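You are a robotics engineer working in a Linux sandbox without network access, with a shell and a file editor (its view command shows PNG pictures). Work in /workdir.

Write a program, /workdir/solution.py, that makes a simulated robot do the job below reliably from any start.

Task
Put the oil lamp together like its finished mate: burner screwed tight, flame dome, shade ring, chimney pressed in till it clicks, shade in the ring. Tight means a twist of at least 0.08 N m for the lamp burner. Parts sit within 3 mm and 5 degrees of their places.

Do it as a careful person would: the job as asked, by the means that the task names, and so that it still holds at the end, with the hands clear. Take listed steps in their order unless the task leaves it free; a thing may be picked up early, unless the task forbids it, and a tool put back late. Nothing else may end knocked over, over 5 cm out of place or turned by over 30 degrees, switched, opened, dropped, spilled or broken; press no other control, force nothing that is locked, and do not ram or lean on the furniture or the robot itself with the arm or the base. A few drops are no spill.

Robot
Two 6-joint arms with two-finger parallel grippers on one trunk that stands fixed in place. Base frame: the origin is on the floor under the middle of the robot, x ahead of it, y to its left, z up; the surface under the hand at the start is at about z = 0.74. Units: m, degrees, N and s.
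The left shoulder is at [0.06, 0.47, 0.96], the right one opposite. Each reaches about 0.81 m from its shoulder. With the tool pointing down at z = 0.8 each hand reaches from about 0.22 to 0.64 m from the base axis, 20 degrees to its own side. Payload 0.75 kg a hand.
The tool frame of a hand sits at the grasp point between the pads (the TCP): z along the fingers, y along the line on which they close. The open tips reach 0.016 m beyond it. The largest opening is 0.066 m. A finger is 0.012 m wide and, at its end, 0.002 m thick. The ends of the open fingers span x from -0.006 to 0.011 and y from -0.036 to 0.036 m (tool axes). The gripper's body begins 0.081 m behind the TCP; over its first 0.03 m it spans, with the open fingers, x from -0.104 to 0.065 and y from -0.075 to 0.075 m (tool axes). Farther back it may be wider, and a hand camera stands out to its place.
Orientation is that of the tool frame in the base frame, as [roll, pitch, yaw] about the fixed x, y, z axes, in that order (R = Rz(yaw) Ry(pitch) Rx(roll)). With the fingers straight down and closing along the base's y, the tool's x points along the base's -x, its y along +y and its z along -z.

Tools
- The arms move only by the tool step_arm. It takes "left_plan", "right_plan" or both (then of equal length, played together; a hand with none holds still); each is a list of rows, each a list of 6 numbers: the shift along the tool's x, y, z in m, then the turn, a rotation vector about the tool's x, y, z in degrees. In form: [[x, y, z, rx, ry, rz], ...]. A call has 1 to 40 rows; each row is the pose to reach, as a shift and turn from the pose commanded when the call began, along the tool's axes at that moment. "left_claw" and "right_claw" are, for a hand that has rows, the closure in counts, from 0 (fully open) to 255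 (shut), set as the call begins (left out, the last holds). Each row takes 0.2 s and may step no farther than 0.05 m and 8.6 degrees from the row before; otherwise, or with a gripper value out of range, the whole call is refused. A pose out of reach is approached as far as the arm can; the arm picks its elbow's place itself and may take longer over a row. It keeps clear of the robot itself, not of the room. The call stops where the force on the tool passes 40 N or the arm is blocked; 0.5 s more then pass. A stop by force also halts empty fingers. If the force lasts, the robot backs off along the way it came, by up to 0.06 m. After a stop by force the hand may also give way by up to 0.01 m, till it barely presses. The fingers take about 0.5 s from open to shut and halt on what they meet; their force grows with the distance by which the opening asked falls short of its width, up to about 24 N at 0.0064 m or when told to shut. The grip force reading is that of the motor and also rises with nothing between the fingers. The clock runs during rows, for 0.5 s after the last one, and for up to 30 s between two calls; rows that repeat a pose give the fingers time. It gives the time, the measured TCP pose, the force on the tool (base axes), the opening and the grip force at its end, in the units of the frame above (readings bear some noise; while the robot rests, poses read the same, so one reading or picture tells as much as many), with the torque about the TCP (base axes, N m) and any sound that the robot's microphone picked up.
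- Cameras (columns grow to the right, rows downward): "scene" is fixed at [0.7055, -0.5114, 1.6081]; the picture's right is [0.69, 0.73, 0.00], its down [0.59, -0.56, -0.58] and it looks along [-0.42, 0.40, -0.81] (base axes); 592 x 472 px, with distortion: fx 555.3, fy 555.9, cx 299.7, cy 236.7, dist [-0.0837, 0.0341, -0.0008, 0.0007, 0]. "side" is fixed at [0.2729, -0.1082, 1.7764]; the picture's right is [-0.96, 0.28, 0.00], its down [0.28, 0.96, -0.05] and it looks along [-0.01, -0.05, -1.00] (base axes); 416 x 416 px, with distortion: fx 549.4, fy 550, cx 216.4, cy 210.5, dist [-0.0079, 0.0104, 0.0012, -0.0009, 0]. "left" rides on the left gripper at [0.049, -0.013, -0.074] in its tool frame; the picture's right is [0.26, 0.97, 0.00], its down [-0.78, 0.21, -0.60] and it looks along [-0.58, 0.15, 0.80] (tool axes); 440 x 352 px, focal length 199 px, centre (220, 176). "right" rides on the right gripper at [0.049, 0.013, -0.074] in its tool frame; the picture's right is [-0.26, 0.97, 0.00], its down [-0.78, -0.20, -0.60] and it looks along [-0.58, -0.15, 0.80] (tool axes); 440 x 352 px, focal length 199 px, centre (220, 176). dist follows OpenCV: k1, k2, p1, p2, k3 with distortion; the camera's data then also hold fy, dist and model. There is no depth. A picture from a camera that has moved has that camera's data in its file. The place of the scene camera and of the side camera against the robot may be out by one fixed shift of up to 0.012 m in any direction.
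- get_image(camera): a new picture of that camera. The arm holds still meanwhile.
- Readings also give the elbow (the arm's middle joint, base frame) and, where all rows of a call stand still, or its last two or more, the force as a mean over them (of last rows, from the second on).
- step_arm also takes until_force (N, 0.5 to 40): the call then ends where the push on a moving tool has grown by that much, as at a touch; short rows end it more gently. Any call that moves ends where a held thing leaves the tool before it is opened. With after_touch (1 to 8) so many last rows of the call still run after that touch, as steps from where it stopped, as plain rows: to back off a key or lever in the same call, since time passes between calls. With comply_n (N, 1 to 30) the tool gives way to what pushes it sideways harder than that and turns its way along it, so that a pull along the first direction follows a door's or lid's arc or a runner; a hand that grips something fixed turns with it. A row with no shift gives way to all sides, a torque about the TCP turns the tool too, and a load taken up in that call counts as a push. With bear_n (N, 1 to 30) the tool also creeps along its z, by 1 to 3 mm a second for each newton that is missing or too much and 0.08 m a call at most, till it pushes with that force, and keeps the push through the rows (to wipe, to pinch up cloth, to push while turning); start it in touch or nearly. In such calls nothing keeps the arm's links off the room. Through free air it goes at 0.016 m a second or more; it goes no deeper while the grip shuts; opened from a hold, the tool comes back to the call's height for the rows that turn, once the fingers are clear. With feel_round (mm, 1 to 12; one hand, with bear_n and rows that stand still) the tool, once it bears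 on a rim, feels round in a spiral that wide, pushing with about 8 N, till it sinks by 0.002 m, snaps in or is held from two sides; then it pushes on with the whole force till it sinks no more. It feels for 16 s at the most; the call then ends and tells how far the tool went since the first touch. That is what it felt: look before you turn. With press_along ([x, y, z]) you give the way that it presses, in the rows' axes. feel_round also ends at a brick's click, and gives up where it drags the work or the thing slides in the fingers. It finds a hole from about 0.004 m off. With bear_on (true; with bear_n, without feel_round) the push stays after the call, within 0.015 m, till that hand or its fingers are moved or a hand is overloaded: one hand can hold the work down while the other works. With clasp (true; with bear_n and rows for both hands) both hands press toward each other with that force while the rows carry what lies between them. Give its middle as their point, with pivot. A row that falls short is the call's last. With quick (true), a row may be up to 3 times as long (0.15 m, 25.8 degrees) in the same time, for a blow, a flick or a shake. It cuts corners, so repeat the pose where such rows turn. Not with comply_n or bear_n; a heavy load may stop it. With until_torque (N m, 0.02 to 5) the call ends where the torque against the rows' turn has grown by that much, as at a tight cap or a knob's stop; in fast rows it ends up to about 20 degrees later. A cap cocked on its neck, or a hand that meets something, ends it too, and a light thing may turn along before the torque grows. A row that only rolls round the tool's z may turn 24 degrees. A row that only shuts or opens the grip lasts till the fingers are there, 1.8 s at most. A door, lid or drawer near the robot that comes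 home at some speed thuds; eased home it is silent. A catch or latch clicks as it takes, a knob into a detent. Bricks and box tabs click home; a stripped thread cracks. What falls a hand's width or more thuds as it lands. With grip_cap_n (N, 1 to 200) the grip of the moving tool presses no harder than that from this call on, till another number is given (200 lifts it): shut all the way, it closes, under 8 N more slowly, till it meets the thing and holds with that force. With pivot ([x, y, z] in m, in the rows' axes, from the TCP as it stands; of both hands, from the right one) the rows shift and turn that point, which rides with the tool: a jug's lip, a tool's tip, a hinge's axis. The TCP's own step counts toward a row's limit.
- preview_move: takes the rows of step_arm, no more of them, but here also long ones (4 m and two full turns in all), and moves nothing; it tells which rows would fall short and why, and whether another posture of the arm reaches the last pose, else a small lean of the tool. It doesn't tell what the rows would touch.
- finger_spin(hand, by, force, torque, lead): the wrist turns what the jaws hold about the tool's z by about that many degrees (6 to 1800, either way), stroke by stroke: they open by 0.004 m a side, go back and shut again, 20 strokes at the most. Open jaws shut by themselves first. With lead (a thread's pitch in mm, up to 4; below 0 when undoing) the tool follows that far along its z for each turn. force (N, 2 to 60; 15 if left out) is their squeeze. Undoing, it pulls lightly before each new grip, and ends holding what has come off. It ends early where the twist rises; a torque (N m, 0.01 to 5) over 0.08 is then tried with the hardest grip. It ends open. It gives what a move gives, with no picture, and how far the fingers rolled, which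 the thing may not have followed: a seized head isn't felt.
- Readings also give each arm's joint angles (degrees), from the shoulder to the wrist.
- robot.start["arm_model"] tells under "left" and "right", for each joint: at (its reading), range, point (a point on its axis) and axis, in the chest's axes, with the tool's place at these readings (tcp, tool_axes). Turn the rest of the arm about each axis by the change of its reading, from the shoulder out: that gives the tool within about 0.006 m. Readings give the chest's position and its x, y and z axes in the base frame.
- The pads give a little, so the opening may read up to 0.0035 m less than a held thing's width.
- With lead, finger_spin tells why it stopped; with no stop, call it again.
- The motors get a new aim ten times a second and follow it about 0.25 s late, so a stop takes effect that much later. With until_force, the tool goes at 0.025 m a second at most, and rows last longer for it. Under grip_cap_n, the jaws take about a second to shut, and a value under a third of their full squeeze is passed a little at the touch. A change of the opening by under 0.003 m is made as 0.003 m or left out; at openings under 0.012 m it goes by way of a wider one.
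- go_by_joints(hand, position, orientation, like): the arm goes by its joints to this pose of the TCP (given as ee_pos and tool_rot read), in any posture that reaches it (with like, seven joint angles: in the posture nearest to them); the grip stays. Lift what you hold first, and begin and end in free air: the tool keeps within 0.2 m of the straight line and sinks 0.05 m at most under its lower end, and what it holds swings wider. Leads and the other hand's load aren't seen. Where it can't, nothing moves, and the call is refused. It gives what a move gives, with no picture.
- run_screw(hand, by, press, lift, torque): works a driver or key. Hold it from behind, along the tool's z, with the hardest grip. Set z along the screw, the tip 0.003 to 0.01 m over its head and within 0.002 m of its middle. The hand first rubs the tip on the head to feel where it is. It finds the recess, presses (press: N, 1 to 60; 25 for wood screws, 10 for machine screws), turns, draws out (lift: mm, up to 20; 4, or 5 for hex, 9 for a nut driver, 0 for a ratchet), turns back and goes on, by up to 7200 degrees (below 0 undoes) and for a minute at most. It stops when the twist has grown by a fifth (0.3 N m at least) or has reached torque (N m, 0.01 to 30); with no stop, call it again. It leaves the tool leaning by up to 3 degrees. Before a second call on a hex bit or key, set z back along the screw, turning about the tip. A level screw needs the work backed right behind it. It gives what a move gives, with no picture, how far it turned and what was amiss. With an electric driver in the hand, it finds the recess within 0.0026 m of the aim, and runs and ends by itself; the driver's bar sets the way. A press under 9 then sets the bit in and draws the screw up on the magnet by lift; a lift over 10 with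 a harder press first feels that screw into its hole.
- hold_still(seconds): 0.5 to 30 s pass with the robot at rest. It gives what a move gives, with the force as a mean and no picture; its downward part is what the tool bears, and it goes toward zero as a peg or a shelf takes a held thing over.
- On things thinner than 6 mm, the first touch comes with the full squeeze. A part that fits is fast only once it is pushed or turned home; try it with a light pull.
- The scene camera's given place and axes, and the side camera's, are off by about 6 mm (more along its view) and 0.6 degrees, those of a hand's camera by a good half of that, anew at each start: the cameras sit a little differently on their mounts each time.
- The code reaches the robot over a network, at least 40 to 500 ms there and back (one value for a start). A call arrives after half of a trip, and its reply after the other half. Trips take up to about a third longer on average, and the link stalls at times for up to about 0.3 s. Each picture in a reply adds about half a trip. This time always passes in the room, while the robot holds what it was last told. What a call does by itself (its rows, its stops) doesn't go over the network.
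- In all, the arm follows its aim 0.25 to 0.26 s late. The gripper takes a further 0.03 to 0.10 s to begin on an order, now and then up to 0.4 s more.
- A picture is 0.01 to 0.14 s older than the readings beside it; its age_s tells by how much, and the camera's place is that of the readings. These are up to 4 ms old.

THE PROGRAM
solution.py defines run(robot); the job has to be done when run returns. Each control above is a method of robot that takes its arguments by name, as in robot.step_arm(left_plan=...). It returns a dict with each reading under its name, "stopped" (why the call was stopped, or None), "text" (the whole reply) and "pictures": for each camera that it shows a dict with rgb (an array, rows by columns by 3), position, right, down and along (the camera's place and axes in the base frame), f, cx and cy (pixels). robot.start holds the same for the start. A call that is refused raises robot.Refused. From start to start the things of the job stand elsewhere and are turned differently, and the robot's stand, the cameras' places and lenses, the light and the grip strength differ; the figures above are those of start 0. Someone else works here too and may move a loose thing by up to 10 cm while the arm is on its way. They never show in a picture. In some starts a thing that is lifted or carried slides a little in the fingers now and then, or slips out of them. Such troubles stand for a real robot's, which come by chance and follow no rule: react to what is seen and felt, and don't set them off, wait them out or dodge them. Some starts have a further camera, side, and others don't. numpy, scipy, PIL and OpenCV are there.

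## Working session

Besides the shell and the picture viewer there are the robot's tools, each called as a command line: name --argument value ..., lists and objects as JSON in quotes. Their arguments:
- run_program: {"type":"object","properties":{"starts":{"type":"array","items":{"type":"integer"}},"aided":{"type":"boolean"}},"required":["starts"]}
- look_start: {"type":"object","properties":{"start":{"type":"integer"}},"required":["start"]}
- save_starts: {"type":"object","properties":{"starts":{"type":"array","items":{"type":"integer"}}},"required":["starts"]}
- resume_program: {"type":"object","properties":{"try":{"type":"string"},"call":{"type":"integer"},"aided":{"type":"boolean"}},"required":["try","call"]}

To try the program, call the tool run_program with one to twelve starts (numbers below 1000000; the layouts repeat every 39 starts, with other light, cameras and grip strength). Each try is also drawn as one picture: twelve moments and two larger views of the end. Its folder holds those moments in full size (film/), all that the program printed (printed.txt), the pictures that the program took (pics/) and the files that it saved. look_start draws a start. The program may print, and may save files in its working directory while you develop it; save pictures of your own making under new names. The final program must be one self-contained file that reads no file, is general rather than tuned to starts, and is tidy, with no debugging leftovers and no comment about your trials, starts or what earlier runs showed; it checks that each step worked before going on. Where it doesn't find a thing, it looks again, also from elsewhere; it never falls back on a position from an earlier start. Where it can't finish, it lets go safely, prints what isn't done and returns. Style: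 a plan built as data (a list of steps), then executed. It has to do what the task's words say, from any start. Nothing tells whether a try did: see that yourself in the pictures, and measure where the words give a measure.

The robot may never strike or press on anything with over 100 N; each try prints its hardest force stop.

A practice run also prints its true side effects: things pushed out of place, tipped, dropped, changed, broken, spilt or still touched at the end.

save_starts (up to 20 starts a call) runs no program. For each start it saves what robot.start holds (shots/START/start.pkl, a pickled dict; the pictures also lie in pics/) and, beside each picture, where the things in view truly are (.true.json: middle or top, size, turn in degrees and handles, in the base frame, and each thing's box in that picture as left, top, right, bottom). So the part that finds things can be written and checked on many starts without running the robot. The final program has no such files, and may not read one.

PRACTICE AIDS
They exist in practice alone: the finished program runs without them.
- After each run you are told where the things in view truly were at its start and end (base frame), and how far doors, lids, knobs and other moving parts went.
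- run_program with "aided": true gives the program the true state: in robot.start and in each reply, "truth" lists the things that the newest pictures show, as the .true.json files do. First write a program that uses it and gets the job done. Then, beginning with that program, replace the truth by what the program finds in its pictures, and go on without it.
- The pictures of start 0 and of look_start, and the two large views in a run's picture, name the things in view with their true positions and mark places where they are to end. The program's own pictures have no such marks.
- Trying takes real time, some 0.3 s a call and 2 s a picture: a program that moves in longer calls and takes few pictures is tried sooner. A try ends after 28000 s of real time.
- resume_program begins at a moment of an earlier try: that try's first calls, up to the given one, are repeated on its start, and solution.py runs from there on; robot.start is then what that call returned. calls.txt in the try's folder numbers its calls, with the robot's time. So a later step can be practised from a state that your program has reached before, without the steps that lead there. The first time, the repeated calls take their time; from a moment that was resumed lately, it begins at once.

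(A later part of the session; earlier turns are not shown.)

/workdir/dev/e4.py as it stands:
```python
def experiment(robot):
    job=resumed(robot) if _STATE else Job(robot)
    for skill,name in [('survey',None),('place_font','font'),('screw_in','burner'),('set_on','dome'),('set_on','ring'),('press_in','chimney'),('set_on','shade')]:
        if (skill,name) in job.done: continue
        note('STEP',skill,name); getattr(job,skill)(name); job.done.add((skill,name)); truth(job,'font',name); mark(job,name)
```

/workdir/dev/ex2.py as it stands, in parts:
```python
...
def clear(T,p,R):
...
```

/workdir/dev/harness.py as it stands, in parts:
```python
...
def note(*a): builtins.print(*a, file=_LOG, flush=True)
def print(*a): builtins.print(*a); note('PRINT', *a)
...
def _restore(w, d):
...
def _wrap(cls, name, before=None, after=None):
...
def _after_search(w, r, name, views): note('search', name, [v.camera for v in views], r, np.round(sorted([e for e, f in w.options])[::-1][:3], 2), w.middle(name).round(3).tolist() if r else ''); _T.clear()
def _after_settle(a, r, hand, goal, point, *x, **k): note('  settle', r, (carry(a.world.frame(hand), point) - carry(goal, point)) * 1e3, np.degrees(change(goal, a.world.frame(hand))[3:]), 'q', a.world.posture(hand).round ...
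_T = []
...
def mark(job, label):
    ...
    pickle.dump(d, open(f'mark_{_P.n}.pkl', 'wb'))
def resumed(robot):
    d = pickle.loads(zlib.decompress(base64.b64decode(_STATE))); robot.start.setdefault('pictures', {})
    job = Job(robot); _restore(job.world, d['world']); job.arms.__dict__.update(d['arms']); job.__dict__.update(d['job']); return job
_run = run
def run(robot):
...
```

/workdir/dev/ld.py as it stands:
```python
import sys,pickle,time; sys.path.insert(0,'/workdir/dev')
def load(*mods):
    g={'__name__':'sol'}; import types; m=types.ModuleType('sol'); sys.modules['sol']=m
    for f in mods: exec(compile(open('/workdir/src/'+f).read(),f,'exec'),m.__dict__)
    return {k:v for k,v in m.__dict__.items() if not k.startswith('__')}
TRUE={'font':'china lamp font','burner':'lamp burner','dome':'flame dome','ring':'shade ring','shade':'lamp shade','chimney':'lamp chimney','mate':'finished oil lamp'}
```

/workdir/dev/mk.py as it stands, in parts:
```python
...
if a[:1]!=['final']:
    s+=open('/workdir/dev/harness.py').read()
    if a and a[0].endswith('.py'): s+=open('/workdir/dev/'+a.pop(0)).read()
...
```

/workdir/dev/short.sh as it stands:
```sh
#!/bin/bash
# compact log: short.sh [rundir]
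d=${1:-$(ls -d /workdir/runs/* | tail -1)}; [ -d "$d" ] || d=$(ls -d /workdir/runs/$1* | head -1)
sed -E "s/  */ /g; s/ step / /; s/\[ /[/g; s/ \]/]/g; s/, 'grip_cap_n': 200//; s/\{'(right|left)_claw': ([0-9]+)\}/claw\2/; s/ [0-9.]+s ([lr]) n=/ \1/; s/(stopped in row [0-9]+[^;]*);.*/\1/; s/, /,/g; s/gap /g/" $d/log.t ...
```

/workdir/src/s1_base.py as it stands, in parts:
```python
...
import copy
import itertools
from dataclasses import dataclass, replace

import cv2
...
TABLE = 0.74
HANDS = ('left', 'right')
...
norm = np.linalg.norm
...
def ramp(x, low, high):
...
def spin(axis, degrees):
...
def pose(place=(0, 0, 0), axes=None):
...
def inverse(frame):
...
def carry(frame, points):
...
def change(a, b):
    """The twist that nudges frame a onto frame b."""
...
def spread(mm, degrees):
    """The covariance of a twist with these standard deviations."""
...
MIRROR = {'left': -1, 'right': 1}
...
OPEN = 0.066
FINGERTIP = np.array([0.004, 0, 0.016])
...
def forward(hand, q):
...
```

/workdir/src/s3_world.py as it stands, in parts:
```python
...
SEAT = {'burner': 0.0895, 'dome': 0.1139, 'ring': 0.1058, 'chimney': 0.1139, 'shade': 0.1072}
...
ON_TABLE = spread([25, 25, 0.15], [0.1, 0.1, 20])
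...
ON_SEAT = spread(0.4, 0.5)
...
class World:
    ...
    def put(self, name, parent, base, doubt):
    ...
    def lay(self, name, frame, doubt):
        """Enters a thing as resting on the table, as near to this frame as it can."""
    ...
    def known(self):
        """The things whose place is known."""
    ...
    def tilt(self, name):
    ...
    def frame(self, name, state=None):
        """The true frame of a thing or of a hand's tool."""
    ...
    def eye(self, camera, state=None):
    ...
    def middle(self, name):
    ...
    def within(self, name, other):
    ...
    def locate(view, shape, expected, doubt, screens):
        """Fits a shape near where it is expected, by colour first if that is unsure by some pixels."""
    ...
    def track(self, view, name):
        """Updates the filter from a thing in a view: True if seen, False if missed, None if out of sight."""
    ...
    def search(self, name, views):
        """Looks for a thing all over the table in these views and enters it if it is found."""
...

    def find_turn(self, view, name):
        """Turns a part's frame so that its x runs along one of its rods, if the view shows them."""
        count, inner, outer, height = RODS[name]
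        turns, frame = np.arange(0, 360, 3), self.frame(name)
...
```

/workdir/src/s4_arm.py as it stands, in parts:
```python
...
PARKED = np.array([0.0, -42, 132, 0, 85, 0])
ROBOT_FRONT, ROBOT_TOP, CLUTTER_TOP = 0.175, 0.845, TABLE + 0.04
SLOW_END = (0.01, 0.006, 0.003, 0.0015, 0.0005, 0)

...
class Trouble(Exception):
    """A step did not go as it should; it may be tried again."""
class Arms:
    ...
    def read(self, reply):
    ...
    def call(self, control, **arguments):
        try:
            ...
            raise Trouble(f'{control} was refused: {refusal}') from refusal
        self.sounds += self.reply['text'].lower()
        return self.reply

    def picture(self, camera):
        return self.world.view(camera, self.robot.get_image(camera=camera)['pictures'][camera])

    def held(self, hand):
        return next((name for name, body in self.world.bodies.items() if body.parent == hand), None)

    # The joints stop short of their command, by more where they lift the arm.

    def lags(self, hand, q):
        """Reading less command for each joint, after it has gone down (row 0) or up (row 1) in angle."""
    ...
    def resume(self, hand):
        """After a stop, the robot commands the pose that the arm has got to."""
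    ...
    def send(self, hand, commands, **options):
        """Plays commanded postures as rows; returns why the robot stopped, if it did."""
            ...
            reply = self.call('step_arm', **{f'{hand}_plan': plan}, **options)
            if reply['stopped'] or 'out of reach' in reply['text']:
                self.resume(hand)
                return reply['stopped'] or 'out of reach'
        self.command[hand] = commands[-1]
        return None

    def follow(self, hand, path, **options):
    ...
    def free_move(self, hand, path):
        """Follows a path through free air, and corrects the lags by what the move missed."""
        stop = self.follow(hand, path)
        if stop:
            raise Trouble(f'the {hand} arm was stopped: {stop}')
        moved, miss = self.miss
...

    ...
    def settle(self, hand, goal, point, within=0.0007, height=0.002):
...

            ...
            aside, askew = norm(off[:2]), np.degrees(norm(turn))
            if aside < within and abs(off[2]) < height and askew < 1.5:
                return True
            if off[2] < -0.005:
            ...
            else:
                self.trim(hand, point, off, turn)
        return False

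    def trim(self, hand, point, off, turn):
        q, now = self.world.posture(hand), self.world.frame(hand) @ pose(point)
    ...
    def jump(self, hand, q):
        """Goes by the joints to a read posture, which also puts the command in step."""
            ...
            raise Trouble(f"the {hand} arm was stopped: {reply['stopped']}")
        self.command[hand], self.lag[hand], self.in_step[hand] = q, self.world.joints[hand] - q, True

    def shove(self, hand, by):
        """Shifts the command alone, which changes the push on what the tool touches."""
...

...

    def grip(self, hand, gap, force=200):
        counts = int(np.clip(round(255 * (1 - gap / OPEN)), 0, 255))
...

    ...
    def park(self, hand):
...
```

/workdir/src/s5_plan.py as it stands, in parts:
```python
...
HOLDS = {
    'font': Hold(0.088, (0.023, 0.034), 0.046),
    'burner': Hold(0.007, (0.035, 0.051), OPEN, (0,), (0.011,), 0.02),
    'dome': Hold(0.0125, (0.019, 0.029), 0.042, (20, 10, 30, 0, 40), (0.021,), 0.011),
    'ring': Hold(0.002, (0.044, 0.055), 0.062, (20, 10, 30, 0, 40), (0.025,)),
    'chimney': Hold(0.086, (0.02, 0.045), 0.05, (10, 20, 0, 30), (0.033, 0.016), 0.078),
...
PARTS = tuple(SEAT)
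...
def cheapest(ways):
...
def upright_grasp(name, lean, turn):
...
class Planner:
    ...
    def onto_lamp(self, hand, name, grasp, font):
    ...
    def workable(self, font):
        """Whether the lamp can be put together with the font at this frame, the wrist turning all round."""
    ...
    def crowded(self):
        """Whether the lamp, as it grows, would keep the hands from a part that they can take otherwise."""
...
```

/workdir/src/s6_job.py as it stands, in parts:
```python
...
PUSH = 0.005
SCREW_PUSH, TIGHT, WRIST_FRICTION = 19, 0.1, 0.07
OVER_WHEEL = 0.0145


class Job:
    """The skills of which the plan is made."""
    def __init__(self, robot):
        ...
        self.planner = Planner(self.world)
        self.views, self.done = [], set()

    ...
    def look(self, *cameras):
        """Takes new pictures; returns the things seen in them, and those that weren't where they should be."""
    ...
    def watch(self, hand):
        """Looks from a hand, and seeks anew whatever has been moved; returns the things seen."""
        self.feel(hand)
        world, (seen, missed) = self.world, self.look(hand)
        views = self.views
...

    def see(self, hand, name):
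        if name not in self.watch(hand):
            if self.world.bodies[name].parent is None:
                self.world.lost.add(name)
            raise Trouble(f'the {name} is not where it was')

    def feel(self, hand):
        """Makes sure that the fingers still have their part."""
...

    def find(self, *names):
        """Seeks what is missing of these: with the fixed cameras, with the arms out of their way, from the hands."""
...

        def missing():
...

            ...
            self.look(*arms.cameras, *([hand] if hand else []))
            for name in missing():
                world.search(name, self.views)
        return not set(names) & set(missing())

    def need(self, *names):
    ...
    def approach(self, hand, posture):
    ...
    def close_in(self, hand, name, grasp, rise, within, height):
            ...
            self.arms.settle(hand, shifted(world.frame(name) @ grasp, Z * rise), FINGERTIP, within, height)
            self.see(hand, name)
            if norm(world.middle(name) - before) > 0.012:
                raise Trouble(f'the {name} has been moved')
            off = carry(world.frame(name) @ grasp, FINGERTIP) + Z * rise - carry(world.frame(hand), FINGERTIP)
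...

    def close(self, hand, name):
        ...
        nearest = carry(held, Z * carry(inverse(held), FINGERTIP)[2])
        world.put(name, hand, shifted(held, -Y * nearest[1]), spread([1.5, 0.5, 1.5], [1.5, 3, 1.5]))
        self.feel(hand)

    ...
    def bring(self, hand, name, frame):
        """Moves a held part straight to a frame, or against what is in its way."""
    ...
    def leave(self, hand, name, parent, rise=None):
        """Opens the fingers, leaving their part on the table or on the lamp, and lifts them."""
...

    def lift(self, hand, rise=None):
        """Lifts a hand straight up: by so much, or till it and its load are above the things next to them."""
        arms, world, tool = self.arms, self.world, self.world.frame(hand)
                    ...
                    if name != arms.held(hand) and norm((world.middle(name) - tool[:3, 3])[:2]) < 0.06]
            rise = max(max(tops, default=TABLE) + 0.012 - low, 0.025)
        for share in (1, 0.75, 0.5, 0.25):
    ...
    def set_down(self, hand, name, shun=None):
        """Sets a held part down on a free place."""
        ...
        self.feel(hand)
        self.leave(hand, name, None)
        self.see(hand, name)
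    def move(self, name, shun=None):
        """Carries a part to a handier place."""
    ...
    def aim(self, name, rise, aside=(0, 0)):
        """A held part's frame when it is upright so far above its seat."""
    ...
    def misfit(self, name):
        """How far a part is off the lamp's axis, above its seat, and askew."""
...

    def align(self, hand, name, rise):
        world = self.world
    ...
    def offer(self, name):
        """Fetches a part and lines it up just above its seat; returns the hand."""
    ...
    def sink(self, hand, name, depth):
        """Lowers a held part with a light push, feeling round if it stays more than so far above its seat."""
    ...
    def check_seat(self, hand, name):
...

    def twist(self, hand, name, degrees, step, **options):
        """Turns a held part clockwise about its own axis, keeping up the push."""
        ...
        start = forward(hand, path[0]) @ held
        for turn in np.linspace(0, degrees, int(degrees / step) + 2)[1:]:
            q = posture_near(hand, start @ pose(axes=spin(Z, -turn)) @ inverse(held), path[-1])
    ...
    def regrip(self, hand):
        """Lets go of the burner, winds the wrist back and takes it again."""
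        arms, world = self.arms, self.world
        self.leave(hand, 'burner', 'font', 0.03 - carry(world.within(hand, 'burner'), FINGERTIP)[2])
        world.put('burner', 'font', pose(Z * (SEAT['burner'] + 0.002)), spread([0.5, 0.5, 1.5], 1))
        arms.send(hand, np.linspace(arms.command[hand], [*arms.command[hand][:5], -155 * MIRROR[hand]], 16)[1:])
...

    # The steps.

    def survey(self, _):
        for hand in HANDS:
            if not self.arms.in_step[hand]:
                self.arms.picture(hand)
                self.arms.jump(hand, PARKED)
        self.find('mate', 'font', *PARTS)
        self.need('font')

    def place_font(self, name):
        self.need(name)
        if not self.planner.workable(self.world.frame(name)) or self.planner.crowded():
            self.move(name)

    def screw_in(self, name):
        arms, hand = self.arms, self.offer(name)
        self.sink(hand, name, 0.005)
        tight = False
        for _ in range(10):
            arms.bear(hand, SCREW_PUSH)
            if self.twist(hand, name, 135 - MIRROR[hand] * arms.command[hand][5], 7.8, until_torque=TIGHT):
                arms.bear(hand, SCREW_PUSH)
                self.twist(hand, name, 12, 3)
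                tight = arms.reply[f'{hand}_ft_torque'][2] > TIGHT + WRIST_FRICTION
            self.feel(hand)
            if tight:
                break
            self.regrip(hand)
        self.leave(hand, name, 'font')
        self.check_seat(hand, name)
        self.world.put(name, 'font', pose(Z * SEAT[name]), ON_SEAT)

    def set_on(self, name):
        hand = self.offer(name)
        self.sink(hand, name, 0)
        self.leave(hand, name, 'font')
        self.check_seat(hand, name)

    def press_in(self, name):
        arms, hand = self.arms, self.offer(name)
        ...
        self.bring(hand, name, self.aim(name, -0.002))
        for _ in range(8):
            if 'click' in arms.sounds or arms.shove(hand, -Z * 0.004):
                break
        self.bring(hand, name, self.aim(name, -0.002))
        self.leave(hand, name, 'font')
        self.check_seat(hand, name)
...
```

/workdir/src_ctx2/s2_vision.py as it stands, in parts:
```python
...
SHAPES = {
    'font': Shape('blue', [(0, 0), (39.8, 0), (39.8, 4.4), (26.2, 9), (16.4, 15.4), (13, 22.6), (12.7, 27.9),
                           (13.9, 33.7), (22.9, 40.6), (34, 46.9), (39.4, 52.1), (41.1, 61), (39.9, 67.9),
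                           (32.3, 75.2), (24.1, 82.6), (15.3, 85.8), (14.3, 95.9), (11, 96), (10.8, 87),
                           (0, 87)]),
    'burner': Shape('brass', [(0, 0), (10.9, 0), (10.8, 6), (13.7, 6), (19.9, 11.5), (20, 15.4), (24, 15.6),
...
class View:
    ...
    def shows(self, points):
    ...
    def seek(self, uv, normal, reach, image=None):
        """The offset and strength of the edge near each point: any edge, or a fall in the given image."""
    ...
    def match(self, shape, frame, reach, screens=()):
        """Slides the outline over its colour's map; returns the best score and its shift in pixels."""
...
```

```bash
cd /workdir; python3 - <<'EOF'
p='src/s4_arm.py'; s=open(p).read()
a=s.index("    def shove(self"); b=s.index("    def grip(self")
s=s[:a]+'''    def press(self, hand, force, point):
        """Commands each joint so far beyond its reading that a point of the tool pushes straight down."""
        q = self.world.joints[hand]
        heights = np.array([carry(forward(hand, q + e * 0.01), point)[2] for e in np.eye(6)])
        levers = (carry(forward(hand, q), point)[2] - heights) / np.radians(0.01)
        down, up = self.lags(hand, q)
        self.lag[hand] = down + (up - down) * ramp(levers, -0.03, 0.03)
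        goal = q - self.lag[hand] + np.degrees(force * levers / STIFFNESS)
        return self.send(hand, np.linspace(self.command[hand], goal, 6)[1:])

'''+s[b:]
s=s.replace("SLOW_END =","STIFFNESS = np.array([43, 265, 227, 10.4, 37, 10.4])\nSLOW_END =")
s=s.replace('''        """Follows a path through free air, and corrects the lags by what the move missed."""
''','''        """Follows a path through free air, and corrects the lags by what the move missed."""
        if not self.in_step[hand]:
            self.jump(hand, self.world.joints[hand] - self.lags(hand, self.world.joints[hand]).mean(0))
''')
s=s.replace('''                self.trim(hand, point, off, turn)
        return False
''','''                self.trim(hand, point, off, turn)
        if norm(carry(goal, point) - carry(self.world.frame(hand), point)) > 0.005:
            raise Trouble(f'the {hand} arm does not get to its place')
''').replace('''askew < 1.5:
                return True''','''askew < 1.5:
                return''')
open(p,'w').write(s)
p='src/s6_job.py'; s=open(p).read()
a=s.index("    def screw_in(self"); b=s.index("    def set_on(self")
s=s[:a]+'''    def screw_in(self, name):
        arms, hand = self.arms, self.offer(name)
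        self.sink(hand, name, 0.005)
        stops = 0
        for _ in range(14):
            if MIRROR[hand] * arms.command[hand][5] > 60:
                self.regrip(hand)
            self.press(hand, name, SCREW_PUSH)
            stop = self.twist(hand, name, 135 - MIRROR[hand] * arms.command[hand][5], until_torque=TIGHT)
            stops = stops + 1 if stop and 'torque' in stop else 0
            self.feel(hand)
            if stops == 2:
                break
        self.leave(hand, name, 'font')
        self.check_seat(hand, name)
        self.world.put(name, 'font', pose(Z * SEAT[name]), ON_SEAT)

'''+s[b:]
s=s.replace("def twist(self, hand, name, degrees, step, **options):","def twist(self, hand, name, degrees, **options):").replace("int(degrees / step) + 2","int(degrees / 7.8) + 2")
s=s.replace('''    def twist(self''','''    def press(self, hand, name, force):
        return self.arms.press(hand, force, self.world.within(name, hand)[:3, 3])

    def twist(self''')
s=s.replace('''        for _ in range(8):
            if 'click' in arms.sounds or arms.shove(hand, -Z * 0.004):
                break
        self.bring(hand, name, self.aim(name, -0.002))
''','''        for force in range(6, 46, 5):
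            if 'click' in arms.sounds or self.press(hand, name, force):
                break
        self.press(hand, name, 0)
''')
s=s.replace("SCREW_PUSH, TIGHT, WRIST_FRICTION = 19, 0.1, 0.07","SCREW_PUSH, TIGHT = 16, 0.1")
open(p,'w').write(s)
p='dev/harness.py'; s=open(p).read()
s=s.replace("note('  settle', r, (carry","note('  settle', (carry")
s+="\n_wrap(Arms, 'press', lambda a, h, f, p: setattr(a, '_q0', a.world.joints[h]), lambda a, r, h, f, p: note('  press', f, 'moved', a.world.joints[h] - a._q0, 'lag', a.world.joints[h] - a.command[h]))\n"
open(p,'w').write(s)
EOF
sed -i "s/ | grep -v '^ settle True'//" dev/short.sh
python3 dev/mk.py e4.py 017_start0 8
```

```text
(no output)
```

resume_program --try "017_start0" --call 8 --aided true

```text
start 0: the program ran to its end; ended at 47 s after 22 calls; force stops 1, the hardest at 40 N; side effects: none; picture: runs/021_start0/film.png
truly, at the start (base frame, m): china lamp font middle [0.447, -0.204, 0.788], turned -74.0 degrees; flame dome middle [0.402, -0.116, 0.753], turned 82.0 degrees; shade ring middle [0.505, -0.012, 0.744], turned -53.0 degrees; lamp shade middle [0.465, -0.384, 0.774], turned -4.0 degrees; lamp burner middle [0.283, -0.115, 0.76], turned -24.0 degrees; lamp chimney middle [0.278, -0.407, 0.76], turned 40.0 degrees; cracked idler wheel middle [0.398, 0.245, 0.745], turned -90.0 degrees; new idler wheel middle [0.308, 0.25, 0.745], turned -90.0 degrees; green scrap tray middle [0.513, 0.225, 0.751], turned -90.0 degrees; finished oil lamp middle [0.698, -0.12, 0.851], turned -120.0 degrees; tent card middle [0.678, 0.0, 0.765], turned -90.0 degrees
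truly, at the end (base frame, m): china lamp font middle [0.447, -0.204, 0.788], turned -74.0 degrees; flame dome middle [0.402, -0.116, 0.753], turned 82.0 degrees; shade ring middle [0.505, -0.012, 0.744], turned -53.0 degrees; lamp shade middle [0.465, -0.384, 0.774], turned -4.0 degrees; lamp burner middle [0.283, -0.111, 0.76], turned -24.0 degrees; lamp chimney middle [0.278, -0.407, 0.76], turned 40.0 degrees; portable record player middle [0.428, 0.44, 0.796], turned -90.0 degrees; turntable platter middle [0.368, 0.668, 0.76], turned -90.0 degrees; new idler wheel middle [0.308, 0.25, 0.745], turned -90.0 degrees; cracked idler wheel middle [0.398, 0.245, 0.745], turned -90.0 degrees; green scrap tray middle [0.513, 0.225, 0.751], turned -90.0 degrees; tent card middle [0.678, 0.0, 0.765], turned -90.0 degrees; finished oil lamp middle [0.698, -0.12, 0.851], turned -120.0 degrees
k(job,name)
                             ~~~~~~~~~~~~~~~~~~^^^^^^
  File "solution.py", line 1613, in screw_in
    arms, hand = self.arms, self.offer(name)
                            ~~~~~~~~~~^^^^^^
  File "solution.py", line 1541, in offer
    way = self.fetch(name)
  File "solution.py", line 1511, in fetch
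    elif self.pick(name, way) and not straight:
         ~~~~~~~~~^^^^^^^^^^^
  File "solution.py", line 1689, in new
    r = old(self, *a, **k)
  File "solution.py", line 1430, in pick
    self.lift(hand, 0.04 if on_table else None)
    ~~~~~~~~~^^^^^^^^^^^^^^^^^^^^^^^^^^^^^^^^^^
  File "solution.py", line 1463, in lift
    raise Trouble(f'the {hand} arm was stopped: {stop}')
<run_path>.Trouble: the right arm was stopped: stopped in row 6 (right hand): the force on the tool passed its limit at 40 N (the readings are from after the stop); the commanded pose is now the measured one
```

```bash
cd /workdir; dev/short.sh | cut -c1-200 | sed -n '/>> sink right burner/,$p' | grep -v claw0
```

```text
(no output)
```

```bash
cd /workdir; dev/short.sh | cut -c1-220 | head -50; cd dev; python3 rl.py 021 19:burner 23:burner 26:burner 2>&1 | tail -3
```

```text
STEP screw_in burner
>> pick burner ('right',0.44,0,[58.0,25.0,101.0,0.0,54.0,-2.0])
#9 r3 claw0 [220.2 -469. 1021.5] g66.0 F [2.2,0.5,2.0] [0.07,0.12,-0.03]
#10 r24 [285. -106.3 830.6] g66.0 F [-3.1,-4.8,2.4] [-0.09,0.02,-0.01]
fingers right True [0.81 3.06 2.96]
#11 look right fo:1.00/0.4/0 bu:0.95/1.0/3 ri:0.95/0.7/1 | err fo[4.7 -2.4 -0.] ri[3.9 -2.5 0.5] bu[4.4 -3.2 0.]
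turn burner 0.83 0.0 -24 -24.0
>> pick burner ('right',0.51,0,[58.0,25.0,102.0,-0.0,53.0,-52.0])
#12 r3 claw0 [285.1 -106.7 829.8] g66.0 F [-1.4,-3.8,2.6] [-0.03,0.0,0.02]
#13 r8 [279.6 -112.4 830.2] g66.0 F [5.4,8.1,-6.2] [0.17,-0.17,0.04]
#14 look right ri:0.87/0.4/1 bu:0.91/1.0/2 do:0.96/1.0/2 | err do[4.6 -3. 0.5] ri[3.6 -3.1 0.5] bu[4.6 -3.6 0.]
#15 r6 [278.7 -111.1 806.5] g66.0 F [0.3,1.0,4.2] [-0.27,0.08,0.05]
#16 r4 [278.6 -114. 805.4] g66.0 F [-0.6,-0.4,2.0] [0.22,-0.15,0.0]
#17 r4 [278.3 -112.7 804.8] g66.0 F [1.1,1.0,1.4] [-0.08,0.0,0.06]
 settle [-0.04 0.05 -0.34] [-0.07 -0.14 0.18] q [58. 28. 103. -0. 50. -52.]
#18 look right bu:0.83/1.0/2 do:1.00/0.6/1 | err do[4.5 -3.2 0.5] bu[4.6 -3.8 0.]
#19 r7 [277.6 -114. 764.5] g66.0 F [-2.1,-3.0,4.3] [-0.17,0.18,-0.05]
#20 r4 [280. -112.6 764.2] g66.0 F [0.0,-0.3,2.5] [-0.06,0.1,-0.02]
#21 r4 [277.7 -114. 763.9] g66.0 F [-3.9,-5.8,2.3] [0.2,-0.14,-0.04]
#22 r4 [277.6 -113.4 764.1] g66.0 F [-1.3,-3.2,2.9] [-0.18,0.03,0.04]
#23 r4 [278.1 -113.5 764.] g66.0 F [-0.6,-2.1,3.2] [-0.2,0.19,-0.02]
#24 r4 [279.8 -112.1 762.9] g66.0 F [1.7,2.6,2.2] [-0.2,0.19,-0.05]
#25 r5 [279. -110.7 766.6] g66.0 F [-3.5,-6.2,4.2] [-0.26,0.05,0.07]
#26 r3 [278.1 -112.8 764.5] g66.0 F [1.3,2.5,4.6] [-0.17,0.2,-0.06]
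 settle [-0.57 -0.25 0.04] [0.19 -0.1 0.33] q [58. 33. 104. 0. 43. -52.]
#27 look right bu:0.81/1.0/3 | err bu[4.2 -4.1 0.]
#28 r3 claw255 [278.2 -113. 764.3] g46.5 F [-2.8,-1.2,5.8] [0.11,-0.03,-0.05]
#29 look right bu:0.83/0.7/1 | err bu[4. -3. -0.5]t0.3/0
#30 r8 [280. -111.4 799.2] g36.4 F [0.0,-0.4,0.7] [-0.07,0.1,-0.07] stops so far: 1,the hardest at 40 N stopped in row 6 (right hand): the force on the tool passed its limit at 40 N (the readings are from after the stop)
Traceback (most recent call last):
 File "solution.py",line 1725,in run
 try: (globals().get('experiment') or _run)(_P)
 ~~~~~~~~~~~~~~~~~~~~~~~~~~~~~~~~~~~~~^^^^
 File "solution.py",line 1738,in experiment
 note('STEP',skill,name); getattr(job,skill)(name); job.done.add((skill,name)); truth(job,'font',name); mark(job,name)
 ~~~~~~~~~~~~~~~~~~^^^^^^
 File "solution.py",line 1613,in screw_in
 arms,hand = self.arms,self.offer(name)
 ~~~~~~~~~~^^^^^^
 File "solution.py",line 1541,in offer
 way = self.fetch(name)
 File "solution.py",line 1511,in fetch
 elif self.pick(name,way) and not straight:
 ~~~~~~~~~^^^^^^^^^^^
 File "solution.py",line 1689,in new
 r = old(self,*a,**k)
 File "solution.py",line 1430,in pick
 self.lift(hand,0.04 if on_table else None)
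 ~~~~~~~~~^^^^^^^^^^^^^^^^^^^^^^^^^^^^^^^^^^
 File "solution.py",line 1463,in lift
    n_,cam,pic,d,truth=[l for l in looks(run)[0] if l[0]==n][0]; w=World()
                       ~~~~~~~~~~~~~~~~~~~~~~~~~~~~~~~~~~~~~^^^
IndexError: list index out of range
```

```bash
cd /workdir; python3 - <<'EOF'
p='src/s4_arm.py'; s=open(p).read()
s=s.replace('''        self.sounds += self.reply['text'].lower()
        return self.reply
''','''        self.sounds += self.reply['text'].lower()
        return self.reply

    def feel(self, hand):
        """Makes sure that the fingers still have their part."""
        name, world = self.held(hand), self.world
        if name and not HOLDS[name].gaps[0] < world.gap[hand] < HOLDS[name].gaps[1]:
            world.lay(name, world.frame(name), ON_TABLE)
            world.lost.add(name)
            raise Trouble(f'the {name} is not between the fingers')
''')
s=s.replace('''            if reply['stopped'] or 'out of reach' in reply['text']:
                self.resume(hand)
                return reply['stopped'] or 'out of reach'
        self.command[hand] = commands[-1]
        return None
''','''            stop = reply['stopped'] or ('out of reach' if 'out of reach' in reply['text'] else None)
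            if stop:
                self.resume(hand)
                break
        else:
            self.command[hand] = commands[-1]
        self.feel(hand)
        return stop
''')
s=s.replace('''        self.command[hand], self.lag[hand], self.in_step[hand] = q, self.world.joints[hand] - q, True
''','''        self.command[hand], self.lag[hand], self.in_step[hand] = q, self.world.joints[hand] - q, True
        self.feel(hand)
''')
open(p,'w').write(s)

p='src/s3_world.py'; s=open(p).read()
s=s.replace('''    def find_turn(self''','''    def search_lamp(self, name, views):
        """Looks for a part that has come down on the lamp, straight or askew, and enters it if it is found."""
        shape, font, screens, options = SHAPES[name], self.frame('font'), self.screens(name), []
        leans = [np.eye(3)] + [spin(spin(Z, turn) @ X, 14) for turn in range(0, 360, 60)]
        for view in views:
            for rise, axes in itertools.product((0.002, 0.009, 0.016), leans):
                start = font @ pose(Z * (SEAT[name] + rise), axes)
                fit = self.locate(view, shape, start, spread(3, 6), screens) if view.shows(start[None, :3, 3]) else None
                if fit and fit.share > 0.35 and norm(change(start, fit.frame)[:3]) < 0.012:
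                    options.append((fit.quality * ramp(view.match(shape, fit.frame, 1, screens)[0], -0.2, 0.2),
                                    inverse(font) @ fit.frame))
        self.options = options
        quality, frame = max(options, key=lambda option: option[0], default=(0, None))
        if quality < 0.65:
            return False
        self.put(name, 'font', frame, spread(2, 4))
        self.turn_known.discard(name)
        for view in views:
            self.track(view, name)
        return True

    def find_turn(self''')
open(p,'w').write(s)

p='src/s6_job.py'; s=open(p).read()
a=s.index("    def feel(self"); b=s.index("    def find(self")
s=s[:a]+s[b:]
s=s.replace("        self.feel(hand)\n        world, (seen, missed)","        world, (seen, missed)")
s=s.replace("spread([1.5, 0.5, 1.5], [1.5, 3, 1.5]))\n        self.feel(hand)","spread([1.5, 0.5, 1.5], [1.5, 3, 1.5]))\n        self.arms.feel(hand)")
s=s.replace("        self.feel(hand)\n        self.leave(hand, name, None)","        self.leave(hand, name, None)")
s=s.replace("            self.feel(hand)\n","")
s=s.replace('''            for name in missing():
                world.search(name, self.views)
''','''            for name in missing():
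                self.seek(name)
''')
s=s.replace('''    def find(self''','''    def seek(self, name):
        """Looks for a thing in the latest pictures: on the table, and on the lamp if it was last there."""
        world = self.world
        near = (name in PARTS and name in world.bodies and 'font' in world.known()
                and norm((world.middle(name) - world.middle('font'))[:2]) < 0.06)
        return world.search(name, self.views) or near and world.search_lamp(name, self.views)

    def find(self''')
a=s.index("    # The steps.")
s=s[:a]+'''    # The steps.

    def survey(self, _):
        for hand in HANDS:
            if not self.arms.in_step[hand]:
                self.arms.picture(hand)
                self.arms.jump(hand, PARKED)
        self.find('mate', 'font', *PARTS)
        self.need('font')

    def place_font(self, name):
        self.need(name)
        if not self.planner.workable(self.world.frame(name)) or self.planner.crowded():
            self.move(name)

    def screw_in(self, name):
        arms, stops = self.arms, 0
        if self.sits(name, 0.006):
            hand = self.take_seated(name)
        else:
            hand = self.offer(name)
            self.sink(hand, name, 0.005)
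        for _ in range(14):
            if MIRROR[hand] * arms.command[hand][5] > 60:
                self.regrip(hand)
            self.press(hand, name, SCREW_PUSH)
            stop = self.twist(hand, name, 135 - MIRROR[hand] * arms.command[hand][5], until_torque=TIGHT)
            stops = stops + 1 if stop and 'torque' in stop else 0
            if stops == 2:
                break
        self.leave(hand, name, 'font')
        self.check_seat(hand, name)
        if stops < 2:
            raise Trouble(f'the {name} does not get tight')

    def set_on(self, name):
        if not self.sits(name, 0.002):
            hand = self.offer(name)
            self.sink(hand, name, 0)
            self.leave(hand, name, 'font')
            self.check_seat(hand, name)

    def press_in(self, name):
        arms, hand = self.arms, self.offer(name)
        arms.sounds = ''
        self.bring(hand, name, self.aim(name, -0.002))
        for force in range(6, 46, 5):
            if 'click' in arms.sounds or self.press(hand, name, force):
                break
        self.press(hand, name, 0)
        self.leave(hand, name, 'font')
        self.check_seat(hand, name)

    def finish(self, _):
        for hand in HANDS:
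            self.arms.park(hand)

    # When something goes wrong.

    def recover(self):
        """Keeps what is safely held, leaves what is on the lamp there, lifts the hands and seeks what was lost."""
        arms, world = self.arms, self.world
        for hand in HANDS:
            if arms.held(hand):
                with suppress(Trouble):
                    arms.grip(hand, 0)
            name = arms.held(hand)
            if name in PARTS and 'font' in world.known() and self.misfit(name)[0] < 0.006 and self.misfit(name)[1] < 0.006:
                self.leave(hand, name, 'font')
            elif world.frame(hand)[2, 3] < TABLE + 0.26:
                if not name:
                    arms.grip(hand, max(world.gap[hand], 0.058))
                self.lift(hand, least=0.05)
            else:
                continue
            self.look(hand)
            for name in sorted(world.lost):
                self.seek(name)

    def attempt(self, step):
        """Does a step, and tries again after trouble; tells whether it is done."""
        for tries in range(TRIES):
            try:
                if tries:
                    self.recover()
                step.skill(self, step.part)
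                return True
            except Trouble as trouble:
                print(f'Trouble when I came to {step.words}: {trouble}.')
        return False

    def give_up(self):
        """Puts down what is held and clears the hands."""
        with suppress(Trouble):
            self.recover()
        for hand in HANDS:
            with suppress(Trouble):
                if self.arms.held(hand):
                    self.set_down(hand, self.arms.held(hand))
                self.arms.park(hand)


@dataclass(frozen=True)
class Step:
    words: str
    skill: callable
    part: str = None


PLAN = [
    Step('find the parts', Job.survey),
    Step('stand the font within reach', Job.place_font, 'font'),
    Step('screw the burner tight', Job.screw_in, 'burner'),
    Step('set the flame dome on the burner', Job.set_on, 'dome'),
    Step('set the shade ring on the burner', Job.set_on, 'ring'),
    Step('press the chimney in till it clicks', Job.press_in, 'chimney'),
    Step('set the shade in the ring', Job.set_on, 'shade'),
    Step('clear the hands and check the lamp', Job.finish),
]


def run(robot):
    job = Job(robot)
    for number, step in enumerate(PLAN):
        if not job.attempt(step):
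            job.give_up()
            print('Not done: ' + '; '.join(left.words for left in PLAN[number:]) + '.')
            return
    print('The lamp is put together.')
'''
s=s.replace("OVER_WHEEL = 0.0145","OVER_WHEEL = 0.0145\nTRIES = 7")
s=s.replace("self.views, self.done = [], set()","self.views = []")
s=s.replace('''    def lift(self, hand, rise=None):
        """Lifts a hand straight up: by so much, or till it and its load are above the things next to them."""''','''    def lift(self, hand, rise=None, least=0.025):
        """Lifts a hand straight up: by so much, or till it and its load are above the things next to them."""''').replace("+ 0.012 - low, 0.025)","+ 0.012 - low, least)")
s=s.replace('''    def align(self''','''    def sits(self, name, slack):
        """Whether a part is on the lamp, straight and at most so far above its seat."""
        self.need('font', name)
        aside, rise, askew = self.misfit(name)
        return self.world.bodies[name].parent == 'font' and aside < 0.0025 and -0.003 < rise < slack and askew < 4

    def take_seated(self, name):
        """Takes hold of the burner where it sits in the font; returns the hand."""
        way = cheapest(self.planner.onto_lamp(hand, name, upright_grasp(name, 0, 0), self.world.frame('font'))
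                       for hand in HANDS)
        if way.cost == np.inf:
            raise Trouble(f'there is no way to take the {name}')
        self.arms.grip(way.hand, OPEN)
        self.approach(way.hand, way.posture)
        self.regrip(way.hand)
        return way.hand

    def align(self''')
s=s.replace('''        self.watch(hand)
        aside, rise, askew = self.misfit(name)
        if aside > 0.0025 or abs(rise) > 0.0025 or askew > 4:
''','''        self.see(hand, name)
        if not self.sits(name, 0.0025):
''')
s=s.replace('''        self.leave(hand, 'burner', 'font', 0.03 - carry(world.within(hand, 'burner'), FINGERTIP)[2])
        world.put(''','''        if arms.held(hand):
            self.leave(hand, 'burner', 'font', 0.03 - carry(world.within(hand, 'burner'), FINGERTIP)[2])
        world.put(''')
s=s.replace('''        if name not in self.watch(hand):
            if self.world.bodies[name].parent is None:
                self.world.lost.add(name)
''','''        if name not in self.watch(hand):
            if self.world.bodies[name].parent not in HANDS:
                self.world.lost.add(name)
''')
open(p,'w').write(s)
p='src/s1_base.py'; s=open(p).read()
s=s.replace("import itertools\n","import itertools\nfrom contextlib import suppress\n")
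open(p,'w').write(s)
p='dev/harness.py'; s=open(p).read()
s+="""_wrap(World, 'search_lamp', None, lambda w, r, name, views: (note('search_lamp', name, r, np.round(sorted([e for e, f in w.options])[::-1][:3], 2), (w.within(name, 'font')[:3, 3] - Z * SEAT[name]) * 1e3 if r else '', w.tilt(name) if r else ''), _T.clear()))
_wrap(Job, 'recover', lambda j: note('>> recover'))
def _attempt(job, step, old=Job.attempt):
    if step.words in job.__dict__.setdefault('done', set()): return True
    note('STEP', step.words); ok = old(job, step)
    if ok: job.done.add(step.words); mark(job, step.part)
    return ok
Job.attempt = _attempt
def _job_init(job, robot, old=Job.__init__):
    if _STATE: robot.start.setdefault('pictures', {})
    old(job, robot)
    if _STATE:
        d = pickle.loads(zlib.decompress(base64.b64decode(_STATE))); _restore(job.world, d['world']); job.arms.__dict__.update(d['arms']); job.__dict__.update(d['job'])
Job.__init__ = _job_init
_wrap(Job, 'offer', None, lambda j, r, name: mark(j, 'offered ' + name))
"""
a=s.index("def resumed(robot)"); b=s.index("_run = run"); s=s[:a]+s[b:]
open(p,'w').write(s)
EOF
python3 dev/mk.py
```

```text
(no output)
```

run_program --starts '[2]' --aided true

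```text
start 2: the program ran to its end; ended at 440 s after 227 calls; force stops 0; side effects: nl chimney is still touched; picture: runs/022_start2/film.png
truly, at the start (base frame, m): china lamp font middle [0.298, -0.117, 0.788], turned 28.0 degrees; flame dome middle [0.206, -0.004, 0.753], turned 55.0 degrees; shade ring middle [0.379, 0.117, 0.744], turned 180.0 degrees; lamp shade middle [0.508, -0.273, 0.774], turned 86.0 degrees; lamp burner middle [0.492, -0.135, 0.76], turned -76.0 degrees; lamp chimney middle [0.506, 0.012, 0.76], turned -127.0 degrees; finished oil lamp middle [0.648, -0.02, 0.851], turned -120.0 degrees; new idler wheel middle [0.258, 0.35, 0.745], turned -90.0 degrees; cracked idler wheel middle [0.348, 0.345, 0.745], turned -90.0 degrees; green scrap tray middle [0.463, 0.325, 0.751], turned -90.0 degrees
truly, at the end (base frame, m): china lamp font middle [0.302, -0.118, 0.788], turned 29.0 degrees; flame dome middle [0.302, -0.118, 0.868], turned -55.0 degrees; shade ring middle [0.302, -0.118, 0.853], turned -129.0 degrees; lamp shade middle [0.508, -0.273, 0.774], turned 86.0 degrees; lamp burner middle [0.306, -0.121, 0.849], turned -35.0 degrees; lamp chimney middle [0.415, -0.31, 1.057], turned 9.0 degrees; portable record player middle [0.378, 0.54, 0.796], turned -90.0 degrees; new idler wheel middle [0.258, 0.35, 0.745], turned -90.0 degrees; cracked idler wheel middle [0.348, 0.345, 0.745], turned -90.0 degrees; green scrap tray middle [0.463, 0.325, 0.751], turned -90.0 degrees; finished oil lamp middle [0.648, -0.02, 0.851], turned -120.0 degrees
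Trouble when I came to screw the burner tight: the burner is not between the fingers.
Trouble when I came to press the chimney in till it clicks: go_by_joints was refused: it found no way there; nothing moved.
Trouble when I came to press the chimney in till it clicks: go_by_joints was refused: it found no way there; nothing moved.
Trouble when I came to press the chimney in till it clicks: go_by_joints was refused: it found no way there; nothing moved.
Trouble when I came to press the chimney in till it clicks: go_by_joints was refused: it found no way there; nothing moved.
Trouble when I came to press the chimney in till it clicks: go_by_joints was refused: it found no way there; nothing moved.
Trouble when I came to press the chimney in till it clicks: go_by_joints was refused: it found no way there; nothing moved.
Trouble when I came to press the chimney in till it clicks: go_by_joints was refused: it found no way there; nothing moved.
Not done: press the chimney in till it clicks; set the shade in the ring; clear the hands and check the lamp.
```

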